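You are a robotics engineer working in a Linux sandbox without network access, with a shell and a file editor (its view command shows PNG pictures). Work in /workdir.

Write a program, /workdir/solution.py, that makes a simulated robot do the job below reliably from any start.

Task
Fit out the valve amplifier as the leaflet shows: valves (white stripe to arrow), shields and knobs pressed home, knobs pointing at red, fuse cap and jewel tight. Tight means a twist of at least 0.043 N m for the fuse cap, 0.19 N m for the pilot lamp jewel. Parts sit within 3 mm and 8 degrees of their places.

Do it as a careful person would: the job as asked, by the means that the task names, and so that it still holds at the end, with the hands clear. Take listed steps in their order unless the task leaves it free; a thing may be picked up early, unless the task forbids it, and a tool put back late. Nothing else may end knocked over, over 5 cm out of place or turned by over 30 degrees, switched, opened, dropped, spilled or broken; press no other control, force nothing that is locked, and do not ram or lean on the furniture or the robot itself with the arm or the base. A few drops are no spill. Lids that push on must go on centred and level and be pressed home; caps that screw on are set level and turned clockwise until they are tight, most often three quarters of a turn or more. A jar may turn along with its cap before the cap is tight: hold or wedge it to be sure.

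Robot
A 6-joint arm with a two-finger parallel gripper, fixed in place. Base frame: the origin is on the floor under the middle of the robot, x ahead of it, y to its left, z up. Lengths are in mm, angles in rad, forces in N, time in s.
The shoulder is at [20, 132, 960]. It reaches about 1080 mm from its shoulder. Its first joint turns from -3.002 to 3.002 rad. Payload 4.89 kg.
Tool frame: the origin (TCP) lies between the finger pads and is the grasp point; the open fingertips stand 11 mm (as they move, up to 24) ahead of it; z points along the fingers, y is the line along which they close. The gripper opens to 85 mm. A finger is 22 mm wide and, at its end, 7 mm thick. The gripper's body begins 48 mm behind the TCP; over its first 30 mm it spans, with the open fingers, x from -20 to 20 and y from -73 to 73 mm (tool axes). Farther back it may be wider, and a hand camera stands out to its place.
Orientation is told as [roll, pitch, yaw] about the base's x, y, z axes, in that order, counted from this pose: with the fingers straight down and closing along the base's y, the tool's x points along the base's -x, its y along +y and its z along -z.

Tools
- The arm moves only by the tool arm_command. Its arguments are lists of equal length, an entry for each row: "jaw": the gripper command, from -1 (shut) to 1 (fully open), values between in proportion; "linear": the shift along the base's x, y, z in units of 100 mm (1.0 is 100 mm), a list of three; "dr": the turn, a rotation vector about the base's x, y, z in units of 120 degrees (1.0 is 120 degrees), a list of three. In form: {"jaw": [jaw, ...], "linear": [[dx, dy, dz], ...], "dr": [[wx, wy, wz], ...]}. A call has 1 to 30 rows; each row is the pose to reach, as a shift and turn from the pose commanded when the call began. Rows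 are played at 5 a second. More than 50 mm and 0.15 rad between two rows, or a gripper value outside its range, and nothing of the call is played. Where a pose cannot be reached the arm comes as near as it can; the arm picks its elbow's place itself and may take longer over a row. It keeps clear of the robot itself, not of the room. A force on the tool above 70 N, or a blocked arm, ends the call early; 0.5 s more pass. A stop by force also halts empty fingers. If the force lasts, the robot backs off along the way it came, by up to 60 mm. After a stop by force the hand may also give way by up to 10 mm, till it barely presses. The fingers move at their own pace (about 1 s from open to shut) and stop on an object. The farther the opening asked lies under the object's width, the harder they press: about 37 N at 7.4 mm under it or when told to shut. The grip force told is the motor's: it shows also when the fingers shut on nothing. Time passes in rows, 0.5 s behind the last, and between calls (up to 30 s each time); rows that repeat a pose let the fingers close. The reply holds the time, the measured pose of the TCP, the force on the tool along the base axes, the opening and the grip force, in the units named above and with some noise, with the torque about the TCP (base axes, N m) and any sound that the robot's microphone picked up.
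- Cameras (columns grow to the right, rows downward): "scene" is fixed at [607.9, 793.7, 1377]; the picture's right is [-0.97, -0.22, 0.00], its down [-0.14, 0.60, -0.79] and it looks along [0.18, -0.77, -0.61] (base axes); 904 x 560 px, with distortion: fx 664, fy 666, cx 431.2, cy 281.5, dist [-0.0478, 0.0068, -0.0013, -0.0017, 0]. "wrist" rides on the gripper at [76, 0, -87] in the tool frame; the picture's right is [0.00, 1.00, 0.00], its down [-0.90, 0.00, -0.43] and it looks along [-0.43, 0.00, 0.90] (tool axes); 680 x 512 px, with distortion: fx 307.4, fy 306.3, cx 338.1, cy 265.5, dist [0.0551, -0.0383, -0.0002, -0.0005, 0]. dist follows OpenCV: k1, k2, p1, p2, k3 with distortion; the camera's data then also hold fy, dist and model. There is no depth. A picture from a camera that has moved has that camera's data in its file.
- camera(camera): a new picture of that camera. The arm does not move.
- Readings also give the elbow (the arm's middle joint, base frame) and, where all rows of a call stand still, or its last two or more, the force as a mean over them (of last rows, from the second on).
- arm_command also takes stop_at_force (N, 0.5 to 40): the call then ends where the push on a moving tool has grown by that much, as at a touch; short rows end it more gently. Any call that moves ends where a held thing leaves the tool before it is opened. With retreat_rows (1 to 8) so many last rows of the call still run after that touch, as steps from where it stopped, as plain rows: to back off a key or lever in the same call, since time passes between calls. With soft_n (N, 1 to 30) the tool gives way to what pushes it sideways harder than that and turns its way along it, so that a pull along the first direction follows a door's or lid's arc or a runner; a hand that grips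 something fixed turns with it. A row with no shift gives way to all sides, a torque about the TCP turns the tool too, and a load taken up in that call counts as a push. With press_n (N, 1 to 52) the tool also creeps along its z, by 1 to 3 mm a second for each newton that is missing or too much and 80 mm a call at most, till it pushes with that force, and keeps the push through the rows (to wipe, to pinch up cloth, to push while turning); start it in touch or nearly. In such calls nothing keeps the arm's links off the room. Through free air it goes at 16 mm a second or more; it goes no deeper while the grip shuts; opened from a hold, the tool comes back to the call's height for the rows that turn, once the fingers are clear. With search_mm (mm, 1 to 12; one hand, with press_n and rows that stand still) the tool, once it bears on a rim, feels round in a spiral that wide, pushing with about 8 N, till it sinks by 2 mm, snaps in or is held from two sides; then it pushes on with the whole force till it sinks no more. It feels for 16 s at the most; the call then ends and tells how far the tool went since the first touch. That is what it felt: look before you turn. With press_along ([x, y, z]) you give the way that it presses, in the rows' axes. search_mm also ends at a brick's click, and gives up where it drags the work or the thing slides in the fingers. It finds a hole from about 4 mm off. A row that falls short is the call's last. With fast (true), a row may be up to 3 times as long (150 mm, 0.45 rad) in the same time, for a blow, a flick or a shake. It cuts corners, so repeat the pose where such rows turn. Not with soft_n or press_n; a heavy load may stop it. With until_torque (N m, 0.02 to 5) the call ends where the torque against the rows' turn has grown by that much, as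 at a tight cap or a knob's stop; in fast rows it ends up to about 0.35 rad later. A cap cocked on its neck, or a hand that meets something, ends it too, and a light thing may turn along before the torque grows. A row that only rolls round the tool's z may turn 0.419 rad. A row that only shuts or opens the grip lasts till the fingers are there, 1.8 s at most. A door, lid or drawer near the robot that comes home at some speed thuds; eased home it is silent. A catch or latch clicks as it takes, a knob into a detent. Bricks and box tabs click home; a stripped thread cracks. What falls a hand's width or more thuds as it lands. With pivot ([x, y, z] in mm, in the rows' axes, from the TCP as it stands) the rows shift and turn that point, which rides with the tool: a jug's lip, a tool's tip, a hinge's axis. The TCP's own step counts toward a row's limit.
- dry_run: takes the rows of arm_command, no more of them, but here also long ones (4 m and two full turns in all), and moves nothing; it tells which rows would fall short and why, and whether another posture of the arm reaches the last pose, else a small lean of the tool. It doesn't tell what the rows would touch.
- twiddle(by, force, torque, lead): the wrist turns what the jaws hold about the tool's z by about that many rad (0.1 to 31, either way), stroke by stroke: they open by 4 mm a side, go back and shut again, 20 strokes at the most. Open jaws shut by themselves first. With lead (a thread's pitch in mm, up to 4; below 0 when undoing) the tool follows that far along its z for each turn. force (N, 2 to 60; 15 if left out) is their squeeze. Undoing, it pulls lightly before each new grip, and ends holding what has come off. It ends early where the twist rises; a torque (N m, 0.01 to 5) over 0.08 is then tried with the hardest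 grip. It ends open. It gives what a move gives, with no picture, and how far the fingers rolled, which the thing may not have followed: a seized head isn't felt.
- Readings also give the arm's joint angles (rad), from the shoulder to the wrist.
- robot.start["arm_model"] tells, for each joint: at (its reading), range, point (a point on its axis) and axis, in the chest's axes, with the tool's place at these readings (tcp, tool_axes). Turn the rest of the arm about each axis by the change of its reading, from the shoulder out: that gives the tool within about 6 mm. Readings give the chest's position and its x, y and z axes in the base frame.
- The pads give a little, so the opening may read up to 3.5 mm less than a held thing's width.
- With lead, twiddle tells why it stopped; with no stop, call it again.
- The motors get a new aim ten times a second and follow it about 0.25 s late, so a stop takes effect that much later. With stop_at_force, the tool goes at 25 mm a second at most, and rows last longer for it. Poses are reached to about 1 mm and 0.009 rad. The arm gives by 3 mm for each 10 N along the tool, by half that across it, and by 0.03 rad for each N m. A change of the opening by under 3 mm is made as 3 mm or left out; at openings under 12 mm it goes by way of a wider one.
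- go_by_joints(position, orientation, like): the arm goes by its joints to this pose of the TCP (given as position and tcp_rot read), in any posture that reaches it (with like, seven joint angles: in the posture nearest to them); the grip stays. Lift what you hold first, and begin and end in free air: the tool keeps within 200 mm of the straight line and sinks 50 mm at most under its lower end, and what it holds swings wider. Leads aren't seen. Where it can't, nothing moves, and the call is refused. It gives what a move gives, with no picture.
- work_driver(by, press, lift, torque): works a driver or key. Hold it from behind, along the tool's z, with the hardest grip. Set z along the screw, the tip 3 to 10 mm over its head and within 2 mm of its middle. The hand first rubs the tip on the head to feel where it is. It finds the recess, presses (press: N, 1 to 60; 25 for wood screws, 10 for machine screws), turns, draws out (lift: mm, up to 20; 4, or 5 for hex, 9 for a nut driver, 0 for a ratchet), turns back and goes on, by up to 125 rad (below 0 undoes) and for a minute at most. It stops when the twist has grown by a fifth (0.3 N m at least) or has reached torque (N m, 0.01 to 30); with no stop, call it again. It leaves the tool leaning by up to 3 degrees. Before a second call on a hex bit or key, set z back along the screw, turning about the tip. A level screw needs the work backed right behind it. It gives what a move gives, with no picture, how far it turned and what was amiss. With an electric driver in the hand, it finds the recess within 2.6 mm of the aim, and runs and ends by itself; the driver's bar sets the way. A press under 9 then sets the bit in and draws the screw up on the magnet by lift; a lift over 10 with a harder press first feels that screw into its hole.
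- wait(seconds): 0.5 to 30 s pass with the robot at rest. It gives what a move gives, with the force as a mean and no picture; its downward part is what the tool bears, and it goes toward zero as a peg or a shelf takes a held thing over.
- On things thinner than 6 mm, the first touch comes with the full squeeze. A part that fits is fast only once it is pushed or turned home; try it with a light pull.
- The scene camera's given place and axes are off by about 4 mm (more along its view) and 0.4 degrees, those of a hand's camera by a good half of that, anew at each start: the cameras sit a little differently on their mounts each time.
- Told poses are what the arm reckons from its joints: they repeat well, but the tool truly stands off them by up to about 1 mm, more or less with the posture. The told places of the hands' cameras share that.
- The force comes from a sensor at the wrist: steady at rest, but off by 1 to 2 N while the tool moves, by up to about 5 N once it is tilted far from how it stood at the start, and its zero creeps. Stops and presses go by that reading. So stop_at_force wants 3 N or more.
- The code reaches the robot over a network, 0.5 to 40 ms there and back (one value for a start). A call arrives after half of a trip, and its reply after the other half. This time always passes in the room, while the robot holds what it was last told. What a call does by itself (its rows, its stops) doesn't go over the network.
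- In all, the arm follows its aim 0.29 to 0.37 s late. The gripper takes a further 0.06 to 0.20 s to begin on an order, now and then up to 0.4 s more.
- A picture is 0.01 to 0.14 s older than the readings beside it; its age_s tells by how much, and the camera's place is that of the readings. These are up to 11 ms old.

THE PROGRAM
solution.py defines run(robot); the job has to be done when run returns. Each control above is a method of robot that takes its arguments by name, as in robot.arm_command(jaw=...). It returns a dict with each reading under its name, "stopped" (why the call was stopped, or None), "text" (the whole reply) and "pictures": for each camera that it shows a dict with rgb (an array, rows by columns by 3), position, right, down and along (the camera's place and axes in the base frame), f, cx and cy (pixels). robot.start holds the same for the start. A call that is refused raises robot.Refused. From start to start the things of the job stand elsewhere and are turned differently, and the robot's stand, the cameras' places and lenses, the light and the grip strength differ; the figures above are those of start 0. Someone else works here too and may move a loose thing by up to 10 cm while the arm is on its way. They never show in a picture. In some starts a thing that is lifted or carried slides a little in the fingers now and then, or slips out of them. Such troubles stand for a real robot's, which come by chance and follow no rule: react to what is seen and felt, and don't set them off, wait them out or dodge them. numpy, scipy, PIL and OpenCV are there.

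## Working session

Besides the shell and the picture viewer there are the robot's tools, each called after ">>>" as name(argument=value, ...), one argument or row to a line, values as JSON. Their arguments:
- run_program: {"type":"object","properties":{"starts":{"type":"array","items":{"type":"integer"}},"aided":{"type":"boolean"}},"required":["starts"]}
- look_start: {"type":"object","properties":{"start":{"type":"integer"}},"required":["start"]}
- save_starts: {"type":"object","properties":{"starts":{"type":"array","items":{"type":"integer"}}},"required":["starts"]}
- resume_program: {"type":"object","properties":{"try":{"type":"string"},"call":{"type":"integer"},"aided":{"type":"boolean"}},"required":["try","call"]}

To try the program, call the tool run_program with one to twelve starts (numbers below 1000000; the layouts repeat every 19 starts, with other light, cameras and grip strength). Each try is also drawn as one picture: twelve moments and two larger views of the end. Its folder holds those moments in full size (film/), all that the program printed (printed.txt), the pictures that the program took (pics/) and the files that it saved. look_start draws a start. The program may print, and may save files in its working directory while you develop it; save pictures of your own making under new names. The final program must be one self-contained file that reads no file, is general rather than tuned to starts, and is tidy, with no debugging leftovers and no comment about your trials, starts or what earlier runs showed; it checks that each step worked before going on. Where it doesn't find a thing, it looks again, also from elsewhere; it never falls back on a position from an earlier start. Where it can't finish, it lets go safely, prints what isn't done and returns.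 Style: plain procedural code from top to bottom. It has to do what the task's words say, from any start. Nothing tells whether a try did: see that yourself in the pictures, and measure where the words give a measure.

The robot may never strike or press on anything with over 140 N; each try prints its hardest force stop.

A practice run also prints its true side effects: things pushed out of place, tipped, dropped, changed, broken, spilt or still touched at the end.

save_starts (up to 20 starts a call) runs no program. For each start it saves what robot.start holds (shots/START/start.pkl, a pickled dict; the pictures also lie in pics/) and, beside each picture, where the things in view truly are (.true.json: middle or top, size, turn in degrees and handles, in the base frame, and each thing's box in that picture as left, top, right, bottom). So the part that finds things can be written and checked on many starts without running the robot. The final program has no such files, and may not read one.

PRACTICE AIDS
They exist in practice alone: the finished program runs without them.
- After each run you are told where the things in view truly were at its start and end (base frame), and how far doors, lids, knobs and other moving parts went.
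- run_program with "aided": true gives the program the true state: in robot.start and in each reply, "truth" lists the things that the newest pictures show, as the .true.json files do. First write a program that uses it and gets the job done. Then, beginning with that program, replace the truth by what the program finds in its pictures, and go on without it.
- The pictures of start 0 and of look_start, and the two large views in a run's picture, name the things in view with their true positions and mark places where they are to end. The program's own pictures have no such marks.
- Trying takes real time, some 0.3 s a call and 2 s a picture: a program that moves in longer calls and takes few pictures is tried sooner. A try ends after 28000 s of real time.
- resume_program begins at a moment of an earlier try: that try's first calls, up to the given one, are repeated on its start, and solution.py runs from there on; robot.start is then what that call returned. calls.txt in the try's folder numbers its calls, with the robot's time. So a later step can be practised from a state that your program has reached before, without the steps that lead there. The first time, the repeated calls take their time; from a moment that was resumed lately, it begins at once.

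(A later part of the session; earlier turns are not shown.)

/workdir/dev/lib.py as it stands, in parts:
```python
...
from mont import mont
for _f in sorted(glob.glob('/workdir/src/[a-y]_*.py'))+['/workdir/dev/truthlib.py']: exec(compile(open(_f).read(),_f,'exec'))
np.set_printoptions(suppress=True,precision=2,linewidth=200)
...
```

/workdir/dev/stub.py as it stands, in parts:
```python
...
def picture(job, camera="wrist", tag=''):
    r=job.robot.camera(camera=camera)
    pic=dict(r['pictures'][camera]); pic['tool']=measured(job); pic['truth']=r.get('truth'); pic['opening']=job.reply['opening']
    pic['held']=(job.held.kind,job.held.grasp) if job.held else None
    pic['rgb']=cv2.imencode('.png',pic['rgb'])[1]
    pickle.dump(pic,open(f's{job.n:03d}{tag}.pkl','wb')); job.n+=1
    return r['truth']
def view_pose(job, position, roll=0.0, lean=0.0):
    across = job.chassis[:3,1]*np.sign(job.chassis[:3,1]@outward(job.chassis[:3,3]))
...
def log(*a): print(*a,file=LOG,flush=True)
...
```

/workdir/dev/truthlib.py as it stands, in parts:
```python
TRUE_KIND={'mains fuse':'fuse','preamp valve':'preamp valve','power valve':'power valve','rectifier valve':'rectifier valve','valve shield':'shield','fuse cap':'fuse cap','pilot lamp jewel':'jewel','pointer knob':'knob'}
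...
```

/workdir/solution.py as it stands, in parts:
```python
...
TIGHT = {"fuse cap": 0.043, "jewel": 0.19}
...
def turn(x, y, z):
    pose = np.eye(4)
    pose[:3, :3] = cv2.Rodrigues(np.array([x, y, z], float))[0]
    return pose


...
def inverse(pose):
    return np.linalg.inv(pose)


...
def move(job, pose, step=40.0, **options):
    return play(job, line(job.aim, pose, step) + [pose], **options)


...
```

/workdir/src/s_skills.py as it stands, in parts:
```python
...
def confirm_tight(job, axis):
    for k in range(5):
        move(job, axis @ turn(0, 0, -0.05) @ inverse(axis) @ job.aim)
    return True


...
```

>>> run_program(
  starts=[0,1,2,4],
  aided=true,
)

```text
start 0: the program crashed; ended at 3 s after 3 calls; force stops 0; side effects: none; picture: runs/008_start0/film.png
truly, at the start (base frame, mm): amplifier chassis middle [856.0, 202.0, 801.0], turned 87.0 degrees; mains fuse middle [686.0, 50.0, 760.0], turned -84.0 degrees; preamp valve middle [706.0, 303.0, 781.0], turned -66.0 degrees; preamp valve middle [705.0, 123.0, 781.0], turned -126.0 degrees; valve shield middle [794.0, -62.0, 773.0], turned -118.0 degrees; valve shield middle [680.0, -184.0, 773.0], turned -76.0 degrees; power valve middle [707.0, 363.0, 790.0], turned -106.0 degrees; power valve middle [705.0, 183.0, 790.0], turned -51.0 degrees; rectifier valve middle [706.0, 243.0, 797.0], turned -116.0 degrees; fuse cap middle [639.0, 144.0, 748.0], turned -155.0 degrees; pilot lamp jewel middle [618.0, -61.0, 748.0], turned -74.0 degrees; pointer knob middle [640.0, 361.0, 748.0], turned -46.0 degrees; pointer knob middle [634.0, 288.0, 748.0], turned -139.0 degrees; pointer knob middle [641.0, 206.0, 748.0], turned -16.0 degrees; valve block middle [706.0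, 243.0, 750.0], turned -91.0 degrees; fuse block middle [686.0, 50.0, 748.0], turned -84.0 degrees
truly, at the end (base frame, mm): amplifier chassis middle [856.0, 202.0, 801.0], turned 87.0 degrees; mains fuse middle [686.0, 50.0, 760.0], turned -84.0 degrees; preamp valve middle [706.0, 303.0, 781.0], turned -66.0 degrees; preamp valve middle [705.0, 123.0, 781.0], turned -126.0 degrees; valve shield middle [794.0, -62.0, 773.0], turned -118.0 degrees; power valve middle [707.0, 363.0, 790.0], turned -106.0 degrees; power valve middle [705.0, 183.0, 790.0], turned -51.0 degrees; rectifier valve middle [706.0, 243.0, 797.0], turned -116.0 degrees; fuse cap middle [639.0, 144.0, 748.0], turned -155.0 degrees; pointer knob middle [640.0, 361.0, 748.0], turned -46.0 degrees; pointer knob middle [634.0, 288.0, 748.0], turned -139.0 degrees; pointer knob middle [641.0, 206.0, 748.0], turned -16.0 degrees; white patch lead middle [705.0, 550.0, 743.0]; yellow patch lead middle [705.0, 650.0, 743.0]; white patch plug middle [824.0, 526.0, 747.0], turned -90.0 degrees; white patch plug middle [824.0, 574.0, 747.0], turned -90.0 degrees
Traceback (most recent call last):
  File "solution.py", line 595, in run
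    survey(job,True); res=''
    ~~~~~~^^^^^^^^^^
  File "solution.py", line 557, in survey
    if not any(u['name']==v['name'] and length(np.subtract(u['centre'],v['centre']))<8 for v in T): T.append(u); log('NEW',brief(u))
                                                                                                                           ~~~~~^^^
  File "solution.py", line 561, in brief
    def brief(t): return f"{t['name']} {t['centre']} y{t['yaw']} t{t.get('tilt')}"
                                                       ~^^^^^^^
KeyError: 'yaw'

start 1: the program crashed; ended at 5 s after 3 calls; force stops 0; side effects: none; picture: runs/008_start1/film.png
truly, at the start (base frame, mm): amplifier chassis middle [950.0, 146.0, 801.0], turned -95.0 degrees; mains fuse middle [679.0, 206.0, 760.0], turned -71.0 degrees; preamp valve middle [785.0, 322.0, 781.0], turned -63.0 degrees; preamp valve middle [792.0, 142.0, 781.0], turned -123.0 degrees; valve shield middle [772.0, 67.0, 773.0], turned 38.0 degrees; valve shield middle [781.0, -57.0, 773.0], turned 89.0 degrees; power valve middle [817.0, 496.0, 755.0], turned 130.0 degrees; power valve middle [790.0, 202.0, 790.0], turned -48.0 degrees; rectifier valve middle [788.0, 262.0, 797.0], turned -113.0 degrees; fuse cap middle [682.0, 121.0, 748.0], turned -175.0 degrees; pilot lamp jewel middle [675.0, -17.0, 748.0], turned -2.0 degrees; pointer knob middle [701.0, 436.0, 748.0], turned -48.0 degrees; pointer knob middle [678.0, 355.0, 748.0], turned -105.0 degrees; pointer knob middle [684.0, 276.0, 748.0], turned -21.0 degrees
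truly, at the end (base frame, mm): amplifier chassis middle [950.0, 146.0, 801.0], turned -95.0 degrees; mains fuse middle [679.0, 206.0, 760.0], turned -71.0 degrees; preamp valve middle [785.0, 322.0, 781.0], turned -63.0 degrees; preamp valve middle [792.0, 142.0, 781.0], turned -123.0 degrees; valve shield middle [772.0, 67.0, 773.0], turned 38.0 degrees; valve shield middle [781.0, -57.0, 773.0], turned 89.0 degrees; power valve middle [817.0, 496.0, 755.0], turned 130.0 degrees; power valve middle [790.0, 202.0, 790.0], turned -48.0 degrees; rectifier valve middle [788.0, 262.0, 797.0], turned -113.0 degrees; fuse cap middle [682.0, 121.0, 748.0], turned -175.0 degrees; pilot lamp jewel middle [675.0, -17.0, 748.0], turned -2.0 degrees; pointer knob middle [701.0, 436.0, 748.0], turned -48.0 degrees; pointer knob middle [678.0, 355.0, 748.0], turned -105.0 degrees; pointer knob middle [684.0, 276.0, 748.0], turned -21.0 degrees; valve block middle [788.0, 262.0, 750.0], turned -88.0 degrees; white patch lead middle [755.0, 600.0, 743.0]
Traceback (most recent call last):
  File "solution.py", line 595, in run
    survey(job,True); res=''
    ~~~~~~^^^^^^^^^^
  File "solution.py", line 557, in survey
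    if not any(u['name']==v['name'] and length(np.subtract(u['centre'],v['centre']))<8 for v in T): T.append(u); log('NEW',brief(u))
                                                                                                                           ~~~~~^^^
  File "solution.py", line 561, in brief
    def brief(t): return f"{t['name']} {t['centre']} y{t['yaw']} t{t.get('tilt')}"
                                                       ~^^^^^^^
KeyError: 'yaw'

start 2: the program crashed; ended at 3 s after 3 calls; force stops 0; side effects: none; picture: runs/008_start2/film.png
truly, at the start (base frame, mm): amplifier chassis middle [902.0, 35.0, 801.0], turned -85.0 degrees; mains fuse middle [619.0, 42.0, 760.0], turned -93.0 degrees; preamp valve middle [703.0, 168.0, 781.0], turned -64.0 degrees; preamp valve middle [706.0, -12.0, 781.0], turned -124.0 degrees; valve shield middle [751.0, -160.0, 773.0], turned -80.0 degrees; valve shield middle [800.0, -226.0, 773.0], turned 25.0 degrees; power valve middle [742.0, 331.0, 755.0], turned 23.0 degrees; power valve middle [705.0, 48.0, 790.0], turned -49.0 degrees; rectifier valve middle [704.0, 108.0, 797.0], turned -114.0 degrees; fuse cap middle [636.0, -102.0, 748.0], turned 26.0 degrees; pilot lamp jewel middle [748.0, -78.0, 748.0], turned -103.0 degrees; pointer knob middle [632.0, 298.0, 748.0], turned 147.0 degrees; pointer knob middle [625.0, 175.0, 748.0], turned -144.0 degrees; pointer knob middle [622.0, 119.0, 748.0], turned -2.0 degrees; fuse block middle [619.0, 42.0, 748.0], turned -93.0 degrees; valve block middle [704.0, 108.0, 750.0], turned -89.0 degrees
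truly, at the end (base frame, mm): amplifier chassis middle [902.0, 35.0, 801.0], turned -85.0 degrees; mains fuse middle [619.0, 42.0, 760.0], turned -93.0 degrees; preamp valve middle [703.0, 168.0, 781.0], turned -64.0 degrees; preamp valve middle [706.0, -12.0, 781.0], turned -124.0 degrees; valve shield middle [751.0, -160.0, 773.0], turned -80.0 degrees; valve shield middle [800.0, -226.0, 773.0], turned 25.0 degrees; power valve middle [742.0, 331.0, 755.0], turned 23.0 degrees; power valve middle [705.0, 48.0, 790.0], turned -49.0 degrees; rectifier valve middle [704.0, 108.0, 797.0], turned -114.0 degrees; fuse cap middle [636.0, -102.0, 748.0], turned 26.0 degrees; pilot lamp jewel middle [748.0, -78.0, 748.0], turned -103.0 degrees; pointer knob middle [632.0, 298.0, 748.0], turned 147.0 degrees; pointer knob middle [625.0, 175.0, 748.0], turned -144.0 degrees; pointer knob middle [622.0, 119.0, 748.0], turned -2.0 degrees; valve block middle [704.0, 108.0, 750.0], turned -89.0 degrees; white patch lead middle [705.0, 450.0, 743.0]
Traceback (most recent call last):
  File "solution.py", line 595, in run
    survey(job,True); res=''
    ~~~~~~^^^^^^^^^^
  File "solution.py", line 557, in survey
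    if not any(u['name']==v['name'] and length(np.subtract(u['centre'],v['centre']))<8 for v in T): T.append(u); log('NEW',brief(u))
                                                                                                                           ~~~~~^^^
  File "solution.py", line 561, in brief
    def brief(t): return f"{t['name']} {t['centre']} y{t['yaw']} t{t.get('tilt')}"
                                                       ~^^^^^^^
KeyError: 'yaw'

start 4: the program crashed; ended at 4 s after 3 calls; force stops 0; side effects: none; picture: runs/008_start4/film.png
truly, at the start (base frame, mm): amplifier chassis middle [811.0, 227.0, 801.0], turned -87.0 degrees; mains fuse middle [588.0, 245.0, 760.0], turned -90.0 degrees; preamp valve middle [662.0, 380.0, 781.0], turned -65.0 degrees; preamp valve middle [662.0, 200.0, 781.0], turned -125.0 degrees; valve shield middle [647.0, 114.0, 773.0], turned -95.0 degrees; valve shield middle [783.0, -86.0, 773.0], turned -99.0 degrees; power valve middle [662.0, 440.0, 790.0], turned -105.0 degrees; power valve middle [662.0, 260.0, 790.0], turned -50.0 degrees; rectifier valve middle [662.0, 320.0, 797.0], turned -115.0 degrees; fuse cap middle [609.0, 65.0, 748.0], turned -89.0 degrees; pilot lamp jewel middle [716.0, -18.0, 748.0], turned 80.0 degrees; pointer knob middle [651.0, 506.0, 748.0], turned 126.0 degrees; pointer knob middle [585.0, 349.0, 748.0], turned -116.0 degrees; pointer knob middle [605.0, 298.0, 748.0], turned 10.0 degrees; fuse block middle [588.0, 245.0, 748.0], turned -90.0 degrees
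truly, at the end (base frame, mm): amplifier chassis middle [811.0, 227.0, 801.0], turned -87.0 degrees; mains fuse middle [588.0, 245.0, 760.0], turned -90.0 degrees; preamp valve middle [662.0, 380.0, 781.0], turned -65.0 degrees; preamp valve middle [662.0, 200.0, 781.0], turned -125.0 degrees; valve shield middle [647.0, 114.0, 773.0], turned -95.0 degrees; valve shield middle [783.0, -86.0, 773.0], turned -99.0 degrees; power valve middle [662.0, 440.0, 790.0], turned -105.0 degrees; power valve middle [662.0, 260.0, 790.0], turned -50.0 degrees; rectifier valve middle [662.0, 320.0, 797.0], turned -115.0 degrees; fuse cap middle [609.0, 65.0, 748.0], turned -89.0 degrees; pilot lamp jewel middle [716.0, -18.0, 748.0], turned 80.0 degrees; pointer knob middle [651.0, 506.0, 748.0], turned 126.0 degrees; pointer knob middle [585.0, 349.0, 748.0], turned -116.0 degrees; pointer knob middle [605.0, 298.0, 748.0], turned 10.0 degrees; valve block middle [662.0, 320.0, 750.0], turned -90.0 degrees; white patch lead middle [655.0, 650.0, 743.0]
Traceback (most recent call last):
  File "solution.py", line 595, in run
    survey(job,True); res=''
    ~~~~~~^^^^^^^^^^
  File "solution.py", line 557, in survey
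    if not any(u['name']==v['name'] and length(np.subtract(u['centre'],v['centre']))<8 for v in T): T.append(u); log('NEW',brief(u))
                                                                                                                           ~~~~~^^^
  File "solution.py", line 561, in brief
    def brief(t): return f"{t['name']} {t['centre']} y{t['yaw']} t{t.get('tilt')}"
                                                       ~^^^^^^^
KeyError: 'yaw'
```

```bash
cd /workdir && python3 - <<'E'
s=open('dev/stub.py').read()
s=s.replace("    return r['truth']\n","    return [t for t in r['truth'] if t['name'] in TRUE_KIND or t['name'] in ('amplifier chassis','valve block','fuse block')]\n")
open('dev/stub.py','w').write(s)
s=open('dev/truthlib.py').read()
s=s.replace("t['yaw']","t.get('yaw',0)")
open('dev/truthlib.py','w').write(s)
E
cat src/[a-y]_*.py dev/truthlib.py dev/stub.py > solution.py; rm -rf runs/008*/pics
```

```text
(no output)
```

>>> run_program(
  starts=[0],
  aided=true,
)

```text
start 0: the program ran to its end; ended at 648 s after 285 calls; force stops 0; side effects: none; picture: runs/009_start0/film.png
truly, at the start (base frame, mm): amplifier chassis middle [856.0, 202.0, 801.0], turned 87.0 degrees; mains fuse middle [686.0, 50.0, 760.0], turned -84.0 degrees; preamp valve middle [706.0, 303.0, 781.0], turned -66.0 degrees; preamp valve middle [705.0, 123.0, 781.0], turned -126.0 degrees; valve shield middle [794.0, -62.0, 773.0], turned -118.0 degrees; valve shield middle [680.0, -184.0, 773.0], turned -76.0 degrees; power valve middle [707.0, 363.0, 790.0], turned -106.0 degrees; power valve middle [705.0, 183.0, 790.0], turned -51.0 degrees; rectifier valve middle [706.0, 243.0, 797.0], turned -116.0 degrees; fuse cap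 middle [639.0, 144.0, 748.0], turned -155.0 degrees; pilot lamp jewel middle [618.0, -61.0, 748.0], turned -74.0 degrees; pointer knob middle [640.0, 361.0, 748.0], turned -46.0 degrees; pointer knob middle [634.0, 288.0, 748.0], turned -139.0 degrees; pointer knob middle [641.0, 206.0, 748.0], turned -16.0 degrees; valve block middle [706.0, 243.0, 750.0], turned -91.0 degrees; fuse block middle [686.0, 50.0, 748.0], turned -84.0 degrees
truly, at the end (base frame, mm): amplifier chassis middle [856.0, 202.0, 801.0], turned 87.0 degrees; preamp valve middle [850.0, 57.0, 821.0], turned 87.0 degrees; preamp valve middle [853.0, 127.0, 821.0], turned 87.0 degrees; valve shield middle [853.0, 127.0, 829.0], turned 178.0 degrees; valve shield middle [850.0, 57.0, 829.0], turned -64.0 degrees; power valve middle [856.0, 197.0, 830.0], turned 87.0 degrees; power valve middle [860.0, 262.0, 830.0], turned 87.0 degrees; rectifier valve middle [862.0, 337.0, 838.0], turned 88.0 degrees; fuse cap middle [923.0, 334.0, 816.0], turned -163.0 degrees; pilot lamp jewel middle [919.0, 264.0, 806.0], turned -53.0 degrees; pointer knob middle [913.0, 189.0, 807.0], turned 87.0 degrees; pointer knob middle [907.0, 59.0, 807.0], turned 87.0 degrees; pointer knob middle [910.0, 124.0, 807.0], turned 87.0 degrees; valve block middle [706.0, 243.0, 750.0], turned -91.0 degrees; fuse block middle [686.0, 50.0, 748.0], turned -84.0 degrees; white patch plug middle [824.0, 526.0, 747.0], turned -90.0 degrees
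YYYYYYYYYYYYY 648.2
```

```bash
cd /workdir; cat > dev/lg.sh <<'E'
# usage: lg.sh dir from-pattern n
sed 's/the force on the tool changed by as much a/FORCE/; s/stopped in row/st/; s/mean force/mF/; s/, /,/g' $1/log.txt | awk -v p="$2" -v n="$3" '!f&&$0~p{f=1} f&&c++<n' | cut -c1-${4:-200}
E
sh dev/lg.sh runs/009_start0 "== preamp" 15; sh dev/lg.sh runs/009_start0 "== shield" 15 | tail -8;  sh dev/lg.sh runs/009_start0 "== fuse cap" 50 | tail -42; sh dev/lg.sh runs/009_start0 "== knob" 18 | tail -11
```

```text
===== preamp valve (-145,0,3)
45.2 travel<take 17  [706.1,302.7,850.4] e [0.6,0.4,0.0] 0.004 F [0.1,-0.1,0.6] Tz 0.04 op 42.4 
46.3 move<take 2  [706.1,302.5,845.3] e [0.6,0.2,-0.1] 0.004 F [-0.1,0.1,0.5] Tz 0.04 op 42.4 
48.8 take<fit 6 {'stop_at_force': 8} [705.8,302.6,805.5] e [0.3,0.3,0.1] 0.004 F [-0.5,0.1,0.4] Tz 0.03 op 42.4 
50.1 set_fingers<take 1  [705.7,302.6,805.5] e [0.2,0.3,0.1] 0.004 F [-0.3,0.2,0.7] Tz 0.03 op 27.6 mF: [-0.3,0.19,0.58]
51.5 move<take 4  [705.6,302.5,827.5] e [0.1,0.2,0.1] 0.004 F [-0.2,0.1,-1.1] Tz 0.01 op 27.6 
61.4 travel<fit 42  [849.6,57.7,870.8] e [0.4,0.1,-0.1] 0.005 F [-0.1,-0.2,0.2] Tz 0.02 op 27.6 
INHAND preamp valve [ 0.4 -0.7  0.4] [0. 0. 0.] preamp valve [849.0,58.0,846.0] y87.0 t0
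62.5 move<feel_into 2  [849.4,57.6,868.8] e [0.2,0.0,-0.1] 0.005 F [0.3,0.0,0.1] Tz 0.01 op 27.6 
64.4 move<feel_into 8 {'stop_at_force': 5} [850.1,57.3,851.7] e [0.9,-0.3,8.8] 0.005 F [1.3,-0.6,-2.3] Tz 0.0 op 27.6 st 7: FORCE
67.9 press<press_home 14 {'press_n': 27} [850.3,57.4,845.5] e [0.2,0.1,-6.2] 0.007 F [-2.4,-1.3,26.8] Tz 0.01 op 27.6 mF: [-1.47,-0.72,21.26] | heard: snap
69.8 press<press_home 6 {'press_n': 1} [850.3,57.3,845.6] e [0.0,-0.1,0.1] 0.002 F [3.6,0.2,0.6] Tz 0.01 op 27.6 mF: [2.58,-0.08,5.0]
70.9 set_fingers<let_go 1  [849.0,58.0,844.6] e [-1.3,0.7,-1.0] 0.008 F [0.7,0.0,0.0] Tz 0.01 op 37.2 mF: [1.33,-0.09,0.24]
72.2 let_go<fit 3  [849.3,57.9,887.1] e [0.4,-0.2,0.0] 0.0 F [0.4,-0.3,-0.8] Tz -0.01 op 37.2 
===== preamp valve (-75,0,3)
INHAND shield [ 0.1 -0.1  0.5] [ 0. -0. -0.] valve shield [848.0,57.0,893.0] y-63.0 t0
127.3 move<feel_into 2  [848.1,57.3,908.3] e [-0.3,0.1,0.0] 0.009 F [0.1,0.2,0.2] Tz 0.01 op 40.8 
131.4 move<feel_into 17 {'stop_at_force': 5} [849.0,57.0,847.9] e [0.6,-0.2,2.6] 0.009 F [0.8,-0.3,0.8] Tz 0.04 op 40.8 st 17: the force on the tool changed by as much 
134.9 press<press_home 14 {'press_n': 25} [849.8,56.8,842.9] e [0.8,-0.2,-5.0] 0.009 F [-2.3,1.3,22.5] Tz 0.07 op 40.8 mF: [-2.85,0.7,20.86] | heard: snap
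136.7 press<press_home 6 {'press_n': 1} [849.9,56.8,842.9] e [0.1,0.0,0.0] 0.003 F [3.8,0.5,0.3] Tz 0.05 op 40.8 mF: [2.19,0.8,4.11]
137.8 set_fingers<let_go 1  [848.8,56.6,842.0] e [-1.1,-0.2,-0.9] 0.009 F [-0.1,0.4,0.4] Tz 0.02 op 49.7 mF: [0.7,0.38,0.37]
139.3 let_go<fit 4  [848.8,57.7,888.5] e [-0.0,0.9,0.5] 0.003 F [-0.2,0.1,-0.4] Tz 0.0 op 49.7 
===== shield (-75,0,0)
341.6 move<feel_into 2  [920.2,333.4,851.5] e [0.4,-0.4,-0.5] 0.003 F [-0.2,0.3,0.8] Tz 0.02 op 19.5 
343.4 move<feel_into 6 {'stop_at_force': 5} [920.1,333.6,838.0] e [0.3,-0.2,3.0] 0.003 F [0.1,0.3,0.9] Tz 0.04 op 19.5 st 6: FORCE
345.3 screw_tight<fit 6 {'until_torque': 0.123} [920.3,334.8,837.9] e [-0.1,-0.2,-0.1] 0.004 F [-0.4,-0.6,0.4] Tz 0.05 op 19.5 
349.9 screw_tight<fit 14  [920.6,332.2,838.2] e [-0.0,0.2,0.2] 0.003 F [-0.6,0.4,0.3] Tz 0.02 op 18.5 mF: [-0.58,0.22,0.07]
353.0 screw_tight<fit 12 {'until_torque': 0.123} [920.4,334.8,838.1] e [-0.0,-0.2,0.2] 0.004 F [0.7,-0.1,0.9] Tz 0.04 op 18.5 
357.5 screw_tight<fit 14  [920.6,332.2,838.3] e [-0.0,0.2,0.4] 0.002 F [-0.8,0.2,0.4] Tz 0.01 op 19.5 mF: [-0.75,0.39,0.21]
360.6 screw_tight<fit 12 {'until_torque': 0.123} [920.3,335.0,838.2] e [-0.1,0.0,0.5] 0.004 F [0.1,-0.3,0.7] Tz 0.04 op 19.5 
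365.0 screw_tight<fit 14  [920.6,332.1,838.2] e [-0.0,0.1,0.5] 0.002 F [-1.8,2.6,0.0] Tz 0.01 op 19.2 mF: [-1.24,1.37,0.04]
368.1 screw_tight<fit 12 {'until_torque': 0.123} [920.6,334.9,838.2] e [0.2,-0.1,0.6] 0.006 F [0.3,0.1,0.4] Tz 0.04 op 19.2 
372.7 screw_tight<fit 14  [920.3,332.2,838.1] e [-0.3,0.2,0.5] 0.004 F [-1.9,2.0,-0.1] Tz 0.0 op 18.7 mF: [-1.3,1.25,0.03]
375.8 screw_tight<fit 12 {'until_torque': 0.123} [920.3,335.0,837.8] e [-0.1,0.0,0.4] 0.006 F [0.0,-0.2,0.5] Tz 0.03 op 18.7 
380.4 screw_tight<fit 14  [920.3,332.2,837.6] e [-0.3,0.2,0.2] 0.007 F [-0.5,-0.1,0.2] Tz 0.02 op 19.5 mF: [-0.61,0.01,0.15]
383.5 screw_tight<fit 12 {'until_torque': 0.123} [920.3,334.9,837.2] e [-0.1,-0.1,-0.0] 0.005 F [0.8,0.3,0.8] Tz 0.02 op 19.5 
387.9 screw_tight<fit 14  [920.3,332.2,837.3] e [-0.3,0.2,0.1] 0.003 F [-0.7,0.2,0.4] Tz 0.01 op 18.7 mF: [-0.72,0.35,0.26]
391.0 screw_tight<fit 12 {'until_torque': 0.123} [920.4,335.0,837.0] e [-0.0,0.0,-0.0] 0.003 F [0.2,0.1,0.6] Tz 0.04 op 18.7 
395.4 screw_tight<fit 14  [920.5,332.3,837.2] e [-0.1,0.3,0.2] 0.005 F [-0.7,0.4,0.2] Tz 0.01 op 19.5 mF: [-0.82,0.47,0.07]
398.5 screw_tight<fit 12 {'until_torque': 0.123} [920.4,335.0,836.8] e [-0.0,0.0,-0.1] 0.003 F [1.7,0.6,1.0] Tz 0.02 op 19.5 
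403.2 screw_tight<fit 14  [920.3,332.0,837.1] e [-0.3,0.0,0.2] 0.003 F [-0.6,0.4,0.2] Tz 0.01 op 19.2 mF: [-0.75,0.54,0.16]
406.2 screw_tight<fit 12 {'until_torque': 0.123} [920.5,334.9,836.9] e [0.1,-0.1,0.2] 0.005 F [2.4,0.9,0.8] Tz 0.03 op 19.2 
410.7 screw_tight<fit 14  [920.2,332.4,837.0] e [-0.4,0.4,0.3] 0.003 F [-1.3,1.4,0.2] Tz 0.01 op 18.7 mF: [-1.06,0.81,0.15]
413.8 screw_tight<fit 12 {'until_torque': 0.123} [919.9,335.0,836.8] e [-0.5,0.0,0.3] 0.004 F [0.7,0.8,2.8] Tz 0.05 op 18.7 
418.4 screw_tight<fit 14  [920.4,332.3,836.8] e [-0.2,0.3,0.3] 0.005 F [-0.7,0.8,0.4] Tz 0.01 op 19.5 mF: [-0.72,0.5,0.14]
421.5 screw_tight<fit 12 {'until_torque': 0.123} [920.3,334.9,836.7] e [-0.1,-0.1,0.4] 0.005 F [0.2,0.6,0.3] Tz 0.02 op 19.5 
425.9 screw_tight<fit 14  [920.4,332.2,836.5] e [-0.2,0.2,0.2] 0.003 F [-1.0,0.9,0.1] Tz 0.01 op 18.5 mF: [-0.79,0.71,0.0]
429.4 screw_tight<fit 12 {'until_torque': 0.123} [920.2,335.0,836.3] e [-0.2,0.0,0.1] 0.04 F [0.1,-0.5,0.2] Tz 0.02 op 18.5 st 12: the torque grew by the amount asked; the 
430.4 move<confirm_tight 2  [920.3,335.1,836.3] e [0.0,-0.0,0.0] 0.013 F [-0.7,-0.9,0.7] Tz 0.47 op 18.5 
431.5 move<confirm_tight 2  [920.4,335.2,836.3] e [0.0,-0.0,0.0] 0.002 F [-1.1,-0.7,-0.2] Tz 0.54 op 18.7 
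432.6 move<confirm_tight 2  [920.7,335.1,836.3] e [0.2,-0.3,0.0] 0.003 F [-0.6,-1.2,0.2] Tz 0.44 op 18.7 
433.7 move<confirm_tight 2  [920.9,334.9,836.4] e [0.4,-0.6,0.1] 0.005 F [-0.7,-1.0,0.6] Tz 0.42 op 19.2 
434.7 move<confirm_tight 2  [921.0,335.0,836.4] e [0.4,-0.6,0.1] 0.006 F [0.0,-1.7,0.1] Tz 0.39 op 19.2 
435.8 set_fingers<let_go 1  [921.0,335.0,836.5] e [0.4,-0.6,0.2] 0.015 F [-0.2,-0.3,0.0] Tz 0.01 op 28.3 mF: [-0.22,-0.6,0.07]
436.9 let_go<fit 2  [921.0,335.0,857.9] e [0.0,0.0,-0.1] 0.0 F [0.2,-0.2,-0.1] Tz 0.0 op 28.3 
===== jewel (65,-60,2)
443.4 travel<take 24  [617.9,-60.7,809.9] e [-0.1,0.3,-0.1] 0.0 F [-0.2,-0.1,0.3] Tz 0.01 op 33.3 
444.5 move<take 2  [618.0,-60.8,804.6] e [0.0,0.2,-0.4] 0.002 F [0.1,0.0,0.4] Tz 0.02 op 33.3 
447.0 take<fit 6 {'stop_at_force': 8} [617.5,-60.8,765.0] e [-0.5,0.2,0.0] 0.002 F [0.1,-0.4,0.6] Tz 0.0 op 33.3 
448.3 set_fingers<take 1  [617.5,-60.8,765.1] e [-0.5,0.2,0.1] 0.002 F [0.1,-0.2,0.5] Tz 0.01 op 19.2 mF: [0.01,-0.38,0.59]
449.8 move<take 4  [617.4,-60.7,787.2] e [-0.6,0.3,0.2] 0.002 F [-0.3,0.0,-0.5] Tz 0.0 op 19.2 
456.3 travel<fit 25  [919.1,263.8,839.5] e [-0.2,0.0,0.0] 0.005 F [-0.3,0.0,0.3] Tz 0.02 op 19.2 
INHAND jewel [-0.8  0.3 -0.5] [0. 0. 0.] pilot lamp jewel [920.0,264.0,823.0] y-53.0 t0
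457.4 move<feel_into 2  [918.8,263.7,837.3] e [-0.5,-0.1,-0.2] 0.005 F [-0.1,0.1,0.3] Tz 0.02 op 19.2 
459.0 move<feel_into 5 {'stop_at_force': 5} [918.8,263.7,825.4] e [-0.5,-0.1,2.9] 0.005 F [-0.1,-0.3,0.6] Tz 0.01 op 19.2 st 5: FORCE
INHAND knob [-0.  -0.1 -0.2] [-0. -0. -0.] pointer knob [906.0,59.0,825.0] y87.0 t0
570.8 move<feel_into 2  [908.7,59.1,843.4] e [0.1,0.0,-0.1] 0.005 F [0.1,0.2,-0.4] Tz 0.02 op 14.3 
572.7 move<feel_into 6 {'stop_at_force': 5} [909.3,58.8,828.6] e [0.7,-0.3,2.1] 0.005 F [0.5,0.0,1.2] Tz 0.02 op 14.3 st 6: FORCE
576.1 press<press_home 14 {'press_n': 22} [909.6,59.2,827.4] e [0.3,0.4,-1.2] 0.004 F [-4.5,0.1,21.7] Tz 0.07 op 14.3 mF: [-4.2,0.13,19.35] | heard: snap
578.0 press<press_home 6 {'press_n': 1} [909.7,59.2,827.3] e [0.1,0.0,-0.1] 0.004 F [0.0,0.0,0.4] Tz 0.07 op 14.3 mF: [-0.61,-0.06,4.64]
579.3 set_fingers<let_go 1  [909.7,59.2,827.3] e [0.0,0.0,0.0] 0.0 F [-0.2,0.0,0.3] Tz 0.02 op 23.9 mF: [-0.02,-0.05,0.39]
580.4 let_go<fit 2  [909.2,58.9,847.5] e [-0.5,-0.3,0.7] 0.002 F [-0.2,0.0,-0.3] Tz 0.0 op 23.9 
===== knob (-75,-60,3)
587.3 travel<take 26  [639.1,201.4,814.2] e [-0.7,-0.5,-0.2] 0.005 F [-0.5,0.2,0.1] Tz 0.03 op 28.9 
588.4 move<take 2  [639.2,201.4,809.6] e [-0.6,-0.5,0.2] 0.005 F [-0.4,0.1,0.5] Tz 0.03 op 28.9 
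590.9 take<fit 6 {'stop_at_force': 8} [639.5,201.3,769.6] e [-0.3,-0.6,0.2] 0.005 F [-0.5,0.0,-0.2] Tz 0.02 op 28.9 
```

```bash
cd /workdir && grep -o "heard: [a-z ]*" runs/009_start0/log.txt | sort | uniq -c; python3 - <<'E'
s=open('src/s_skills.py').read()
s=s.replace('''    for k in range(5):
        move(job, axis @ turn(0, 0, -0.05) @ inverse(axis) @ job.aim)
    return True
''','''    for k in range(6):
        move(job, axis @ turn(0, 0, -0.02) @ inverse(axis) @ job.aim)
        if job.reply["torque"][2] > TIGHT[job.held.kind] + 0.15:
            break
    return True
''')
open('src/s_skills.py','w').write(s)
E
cat src/[a-y]_*.py dev/truthlib.py dev/stub.py > solution.py
```

```text
     10 heard: snap
```

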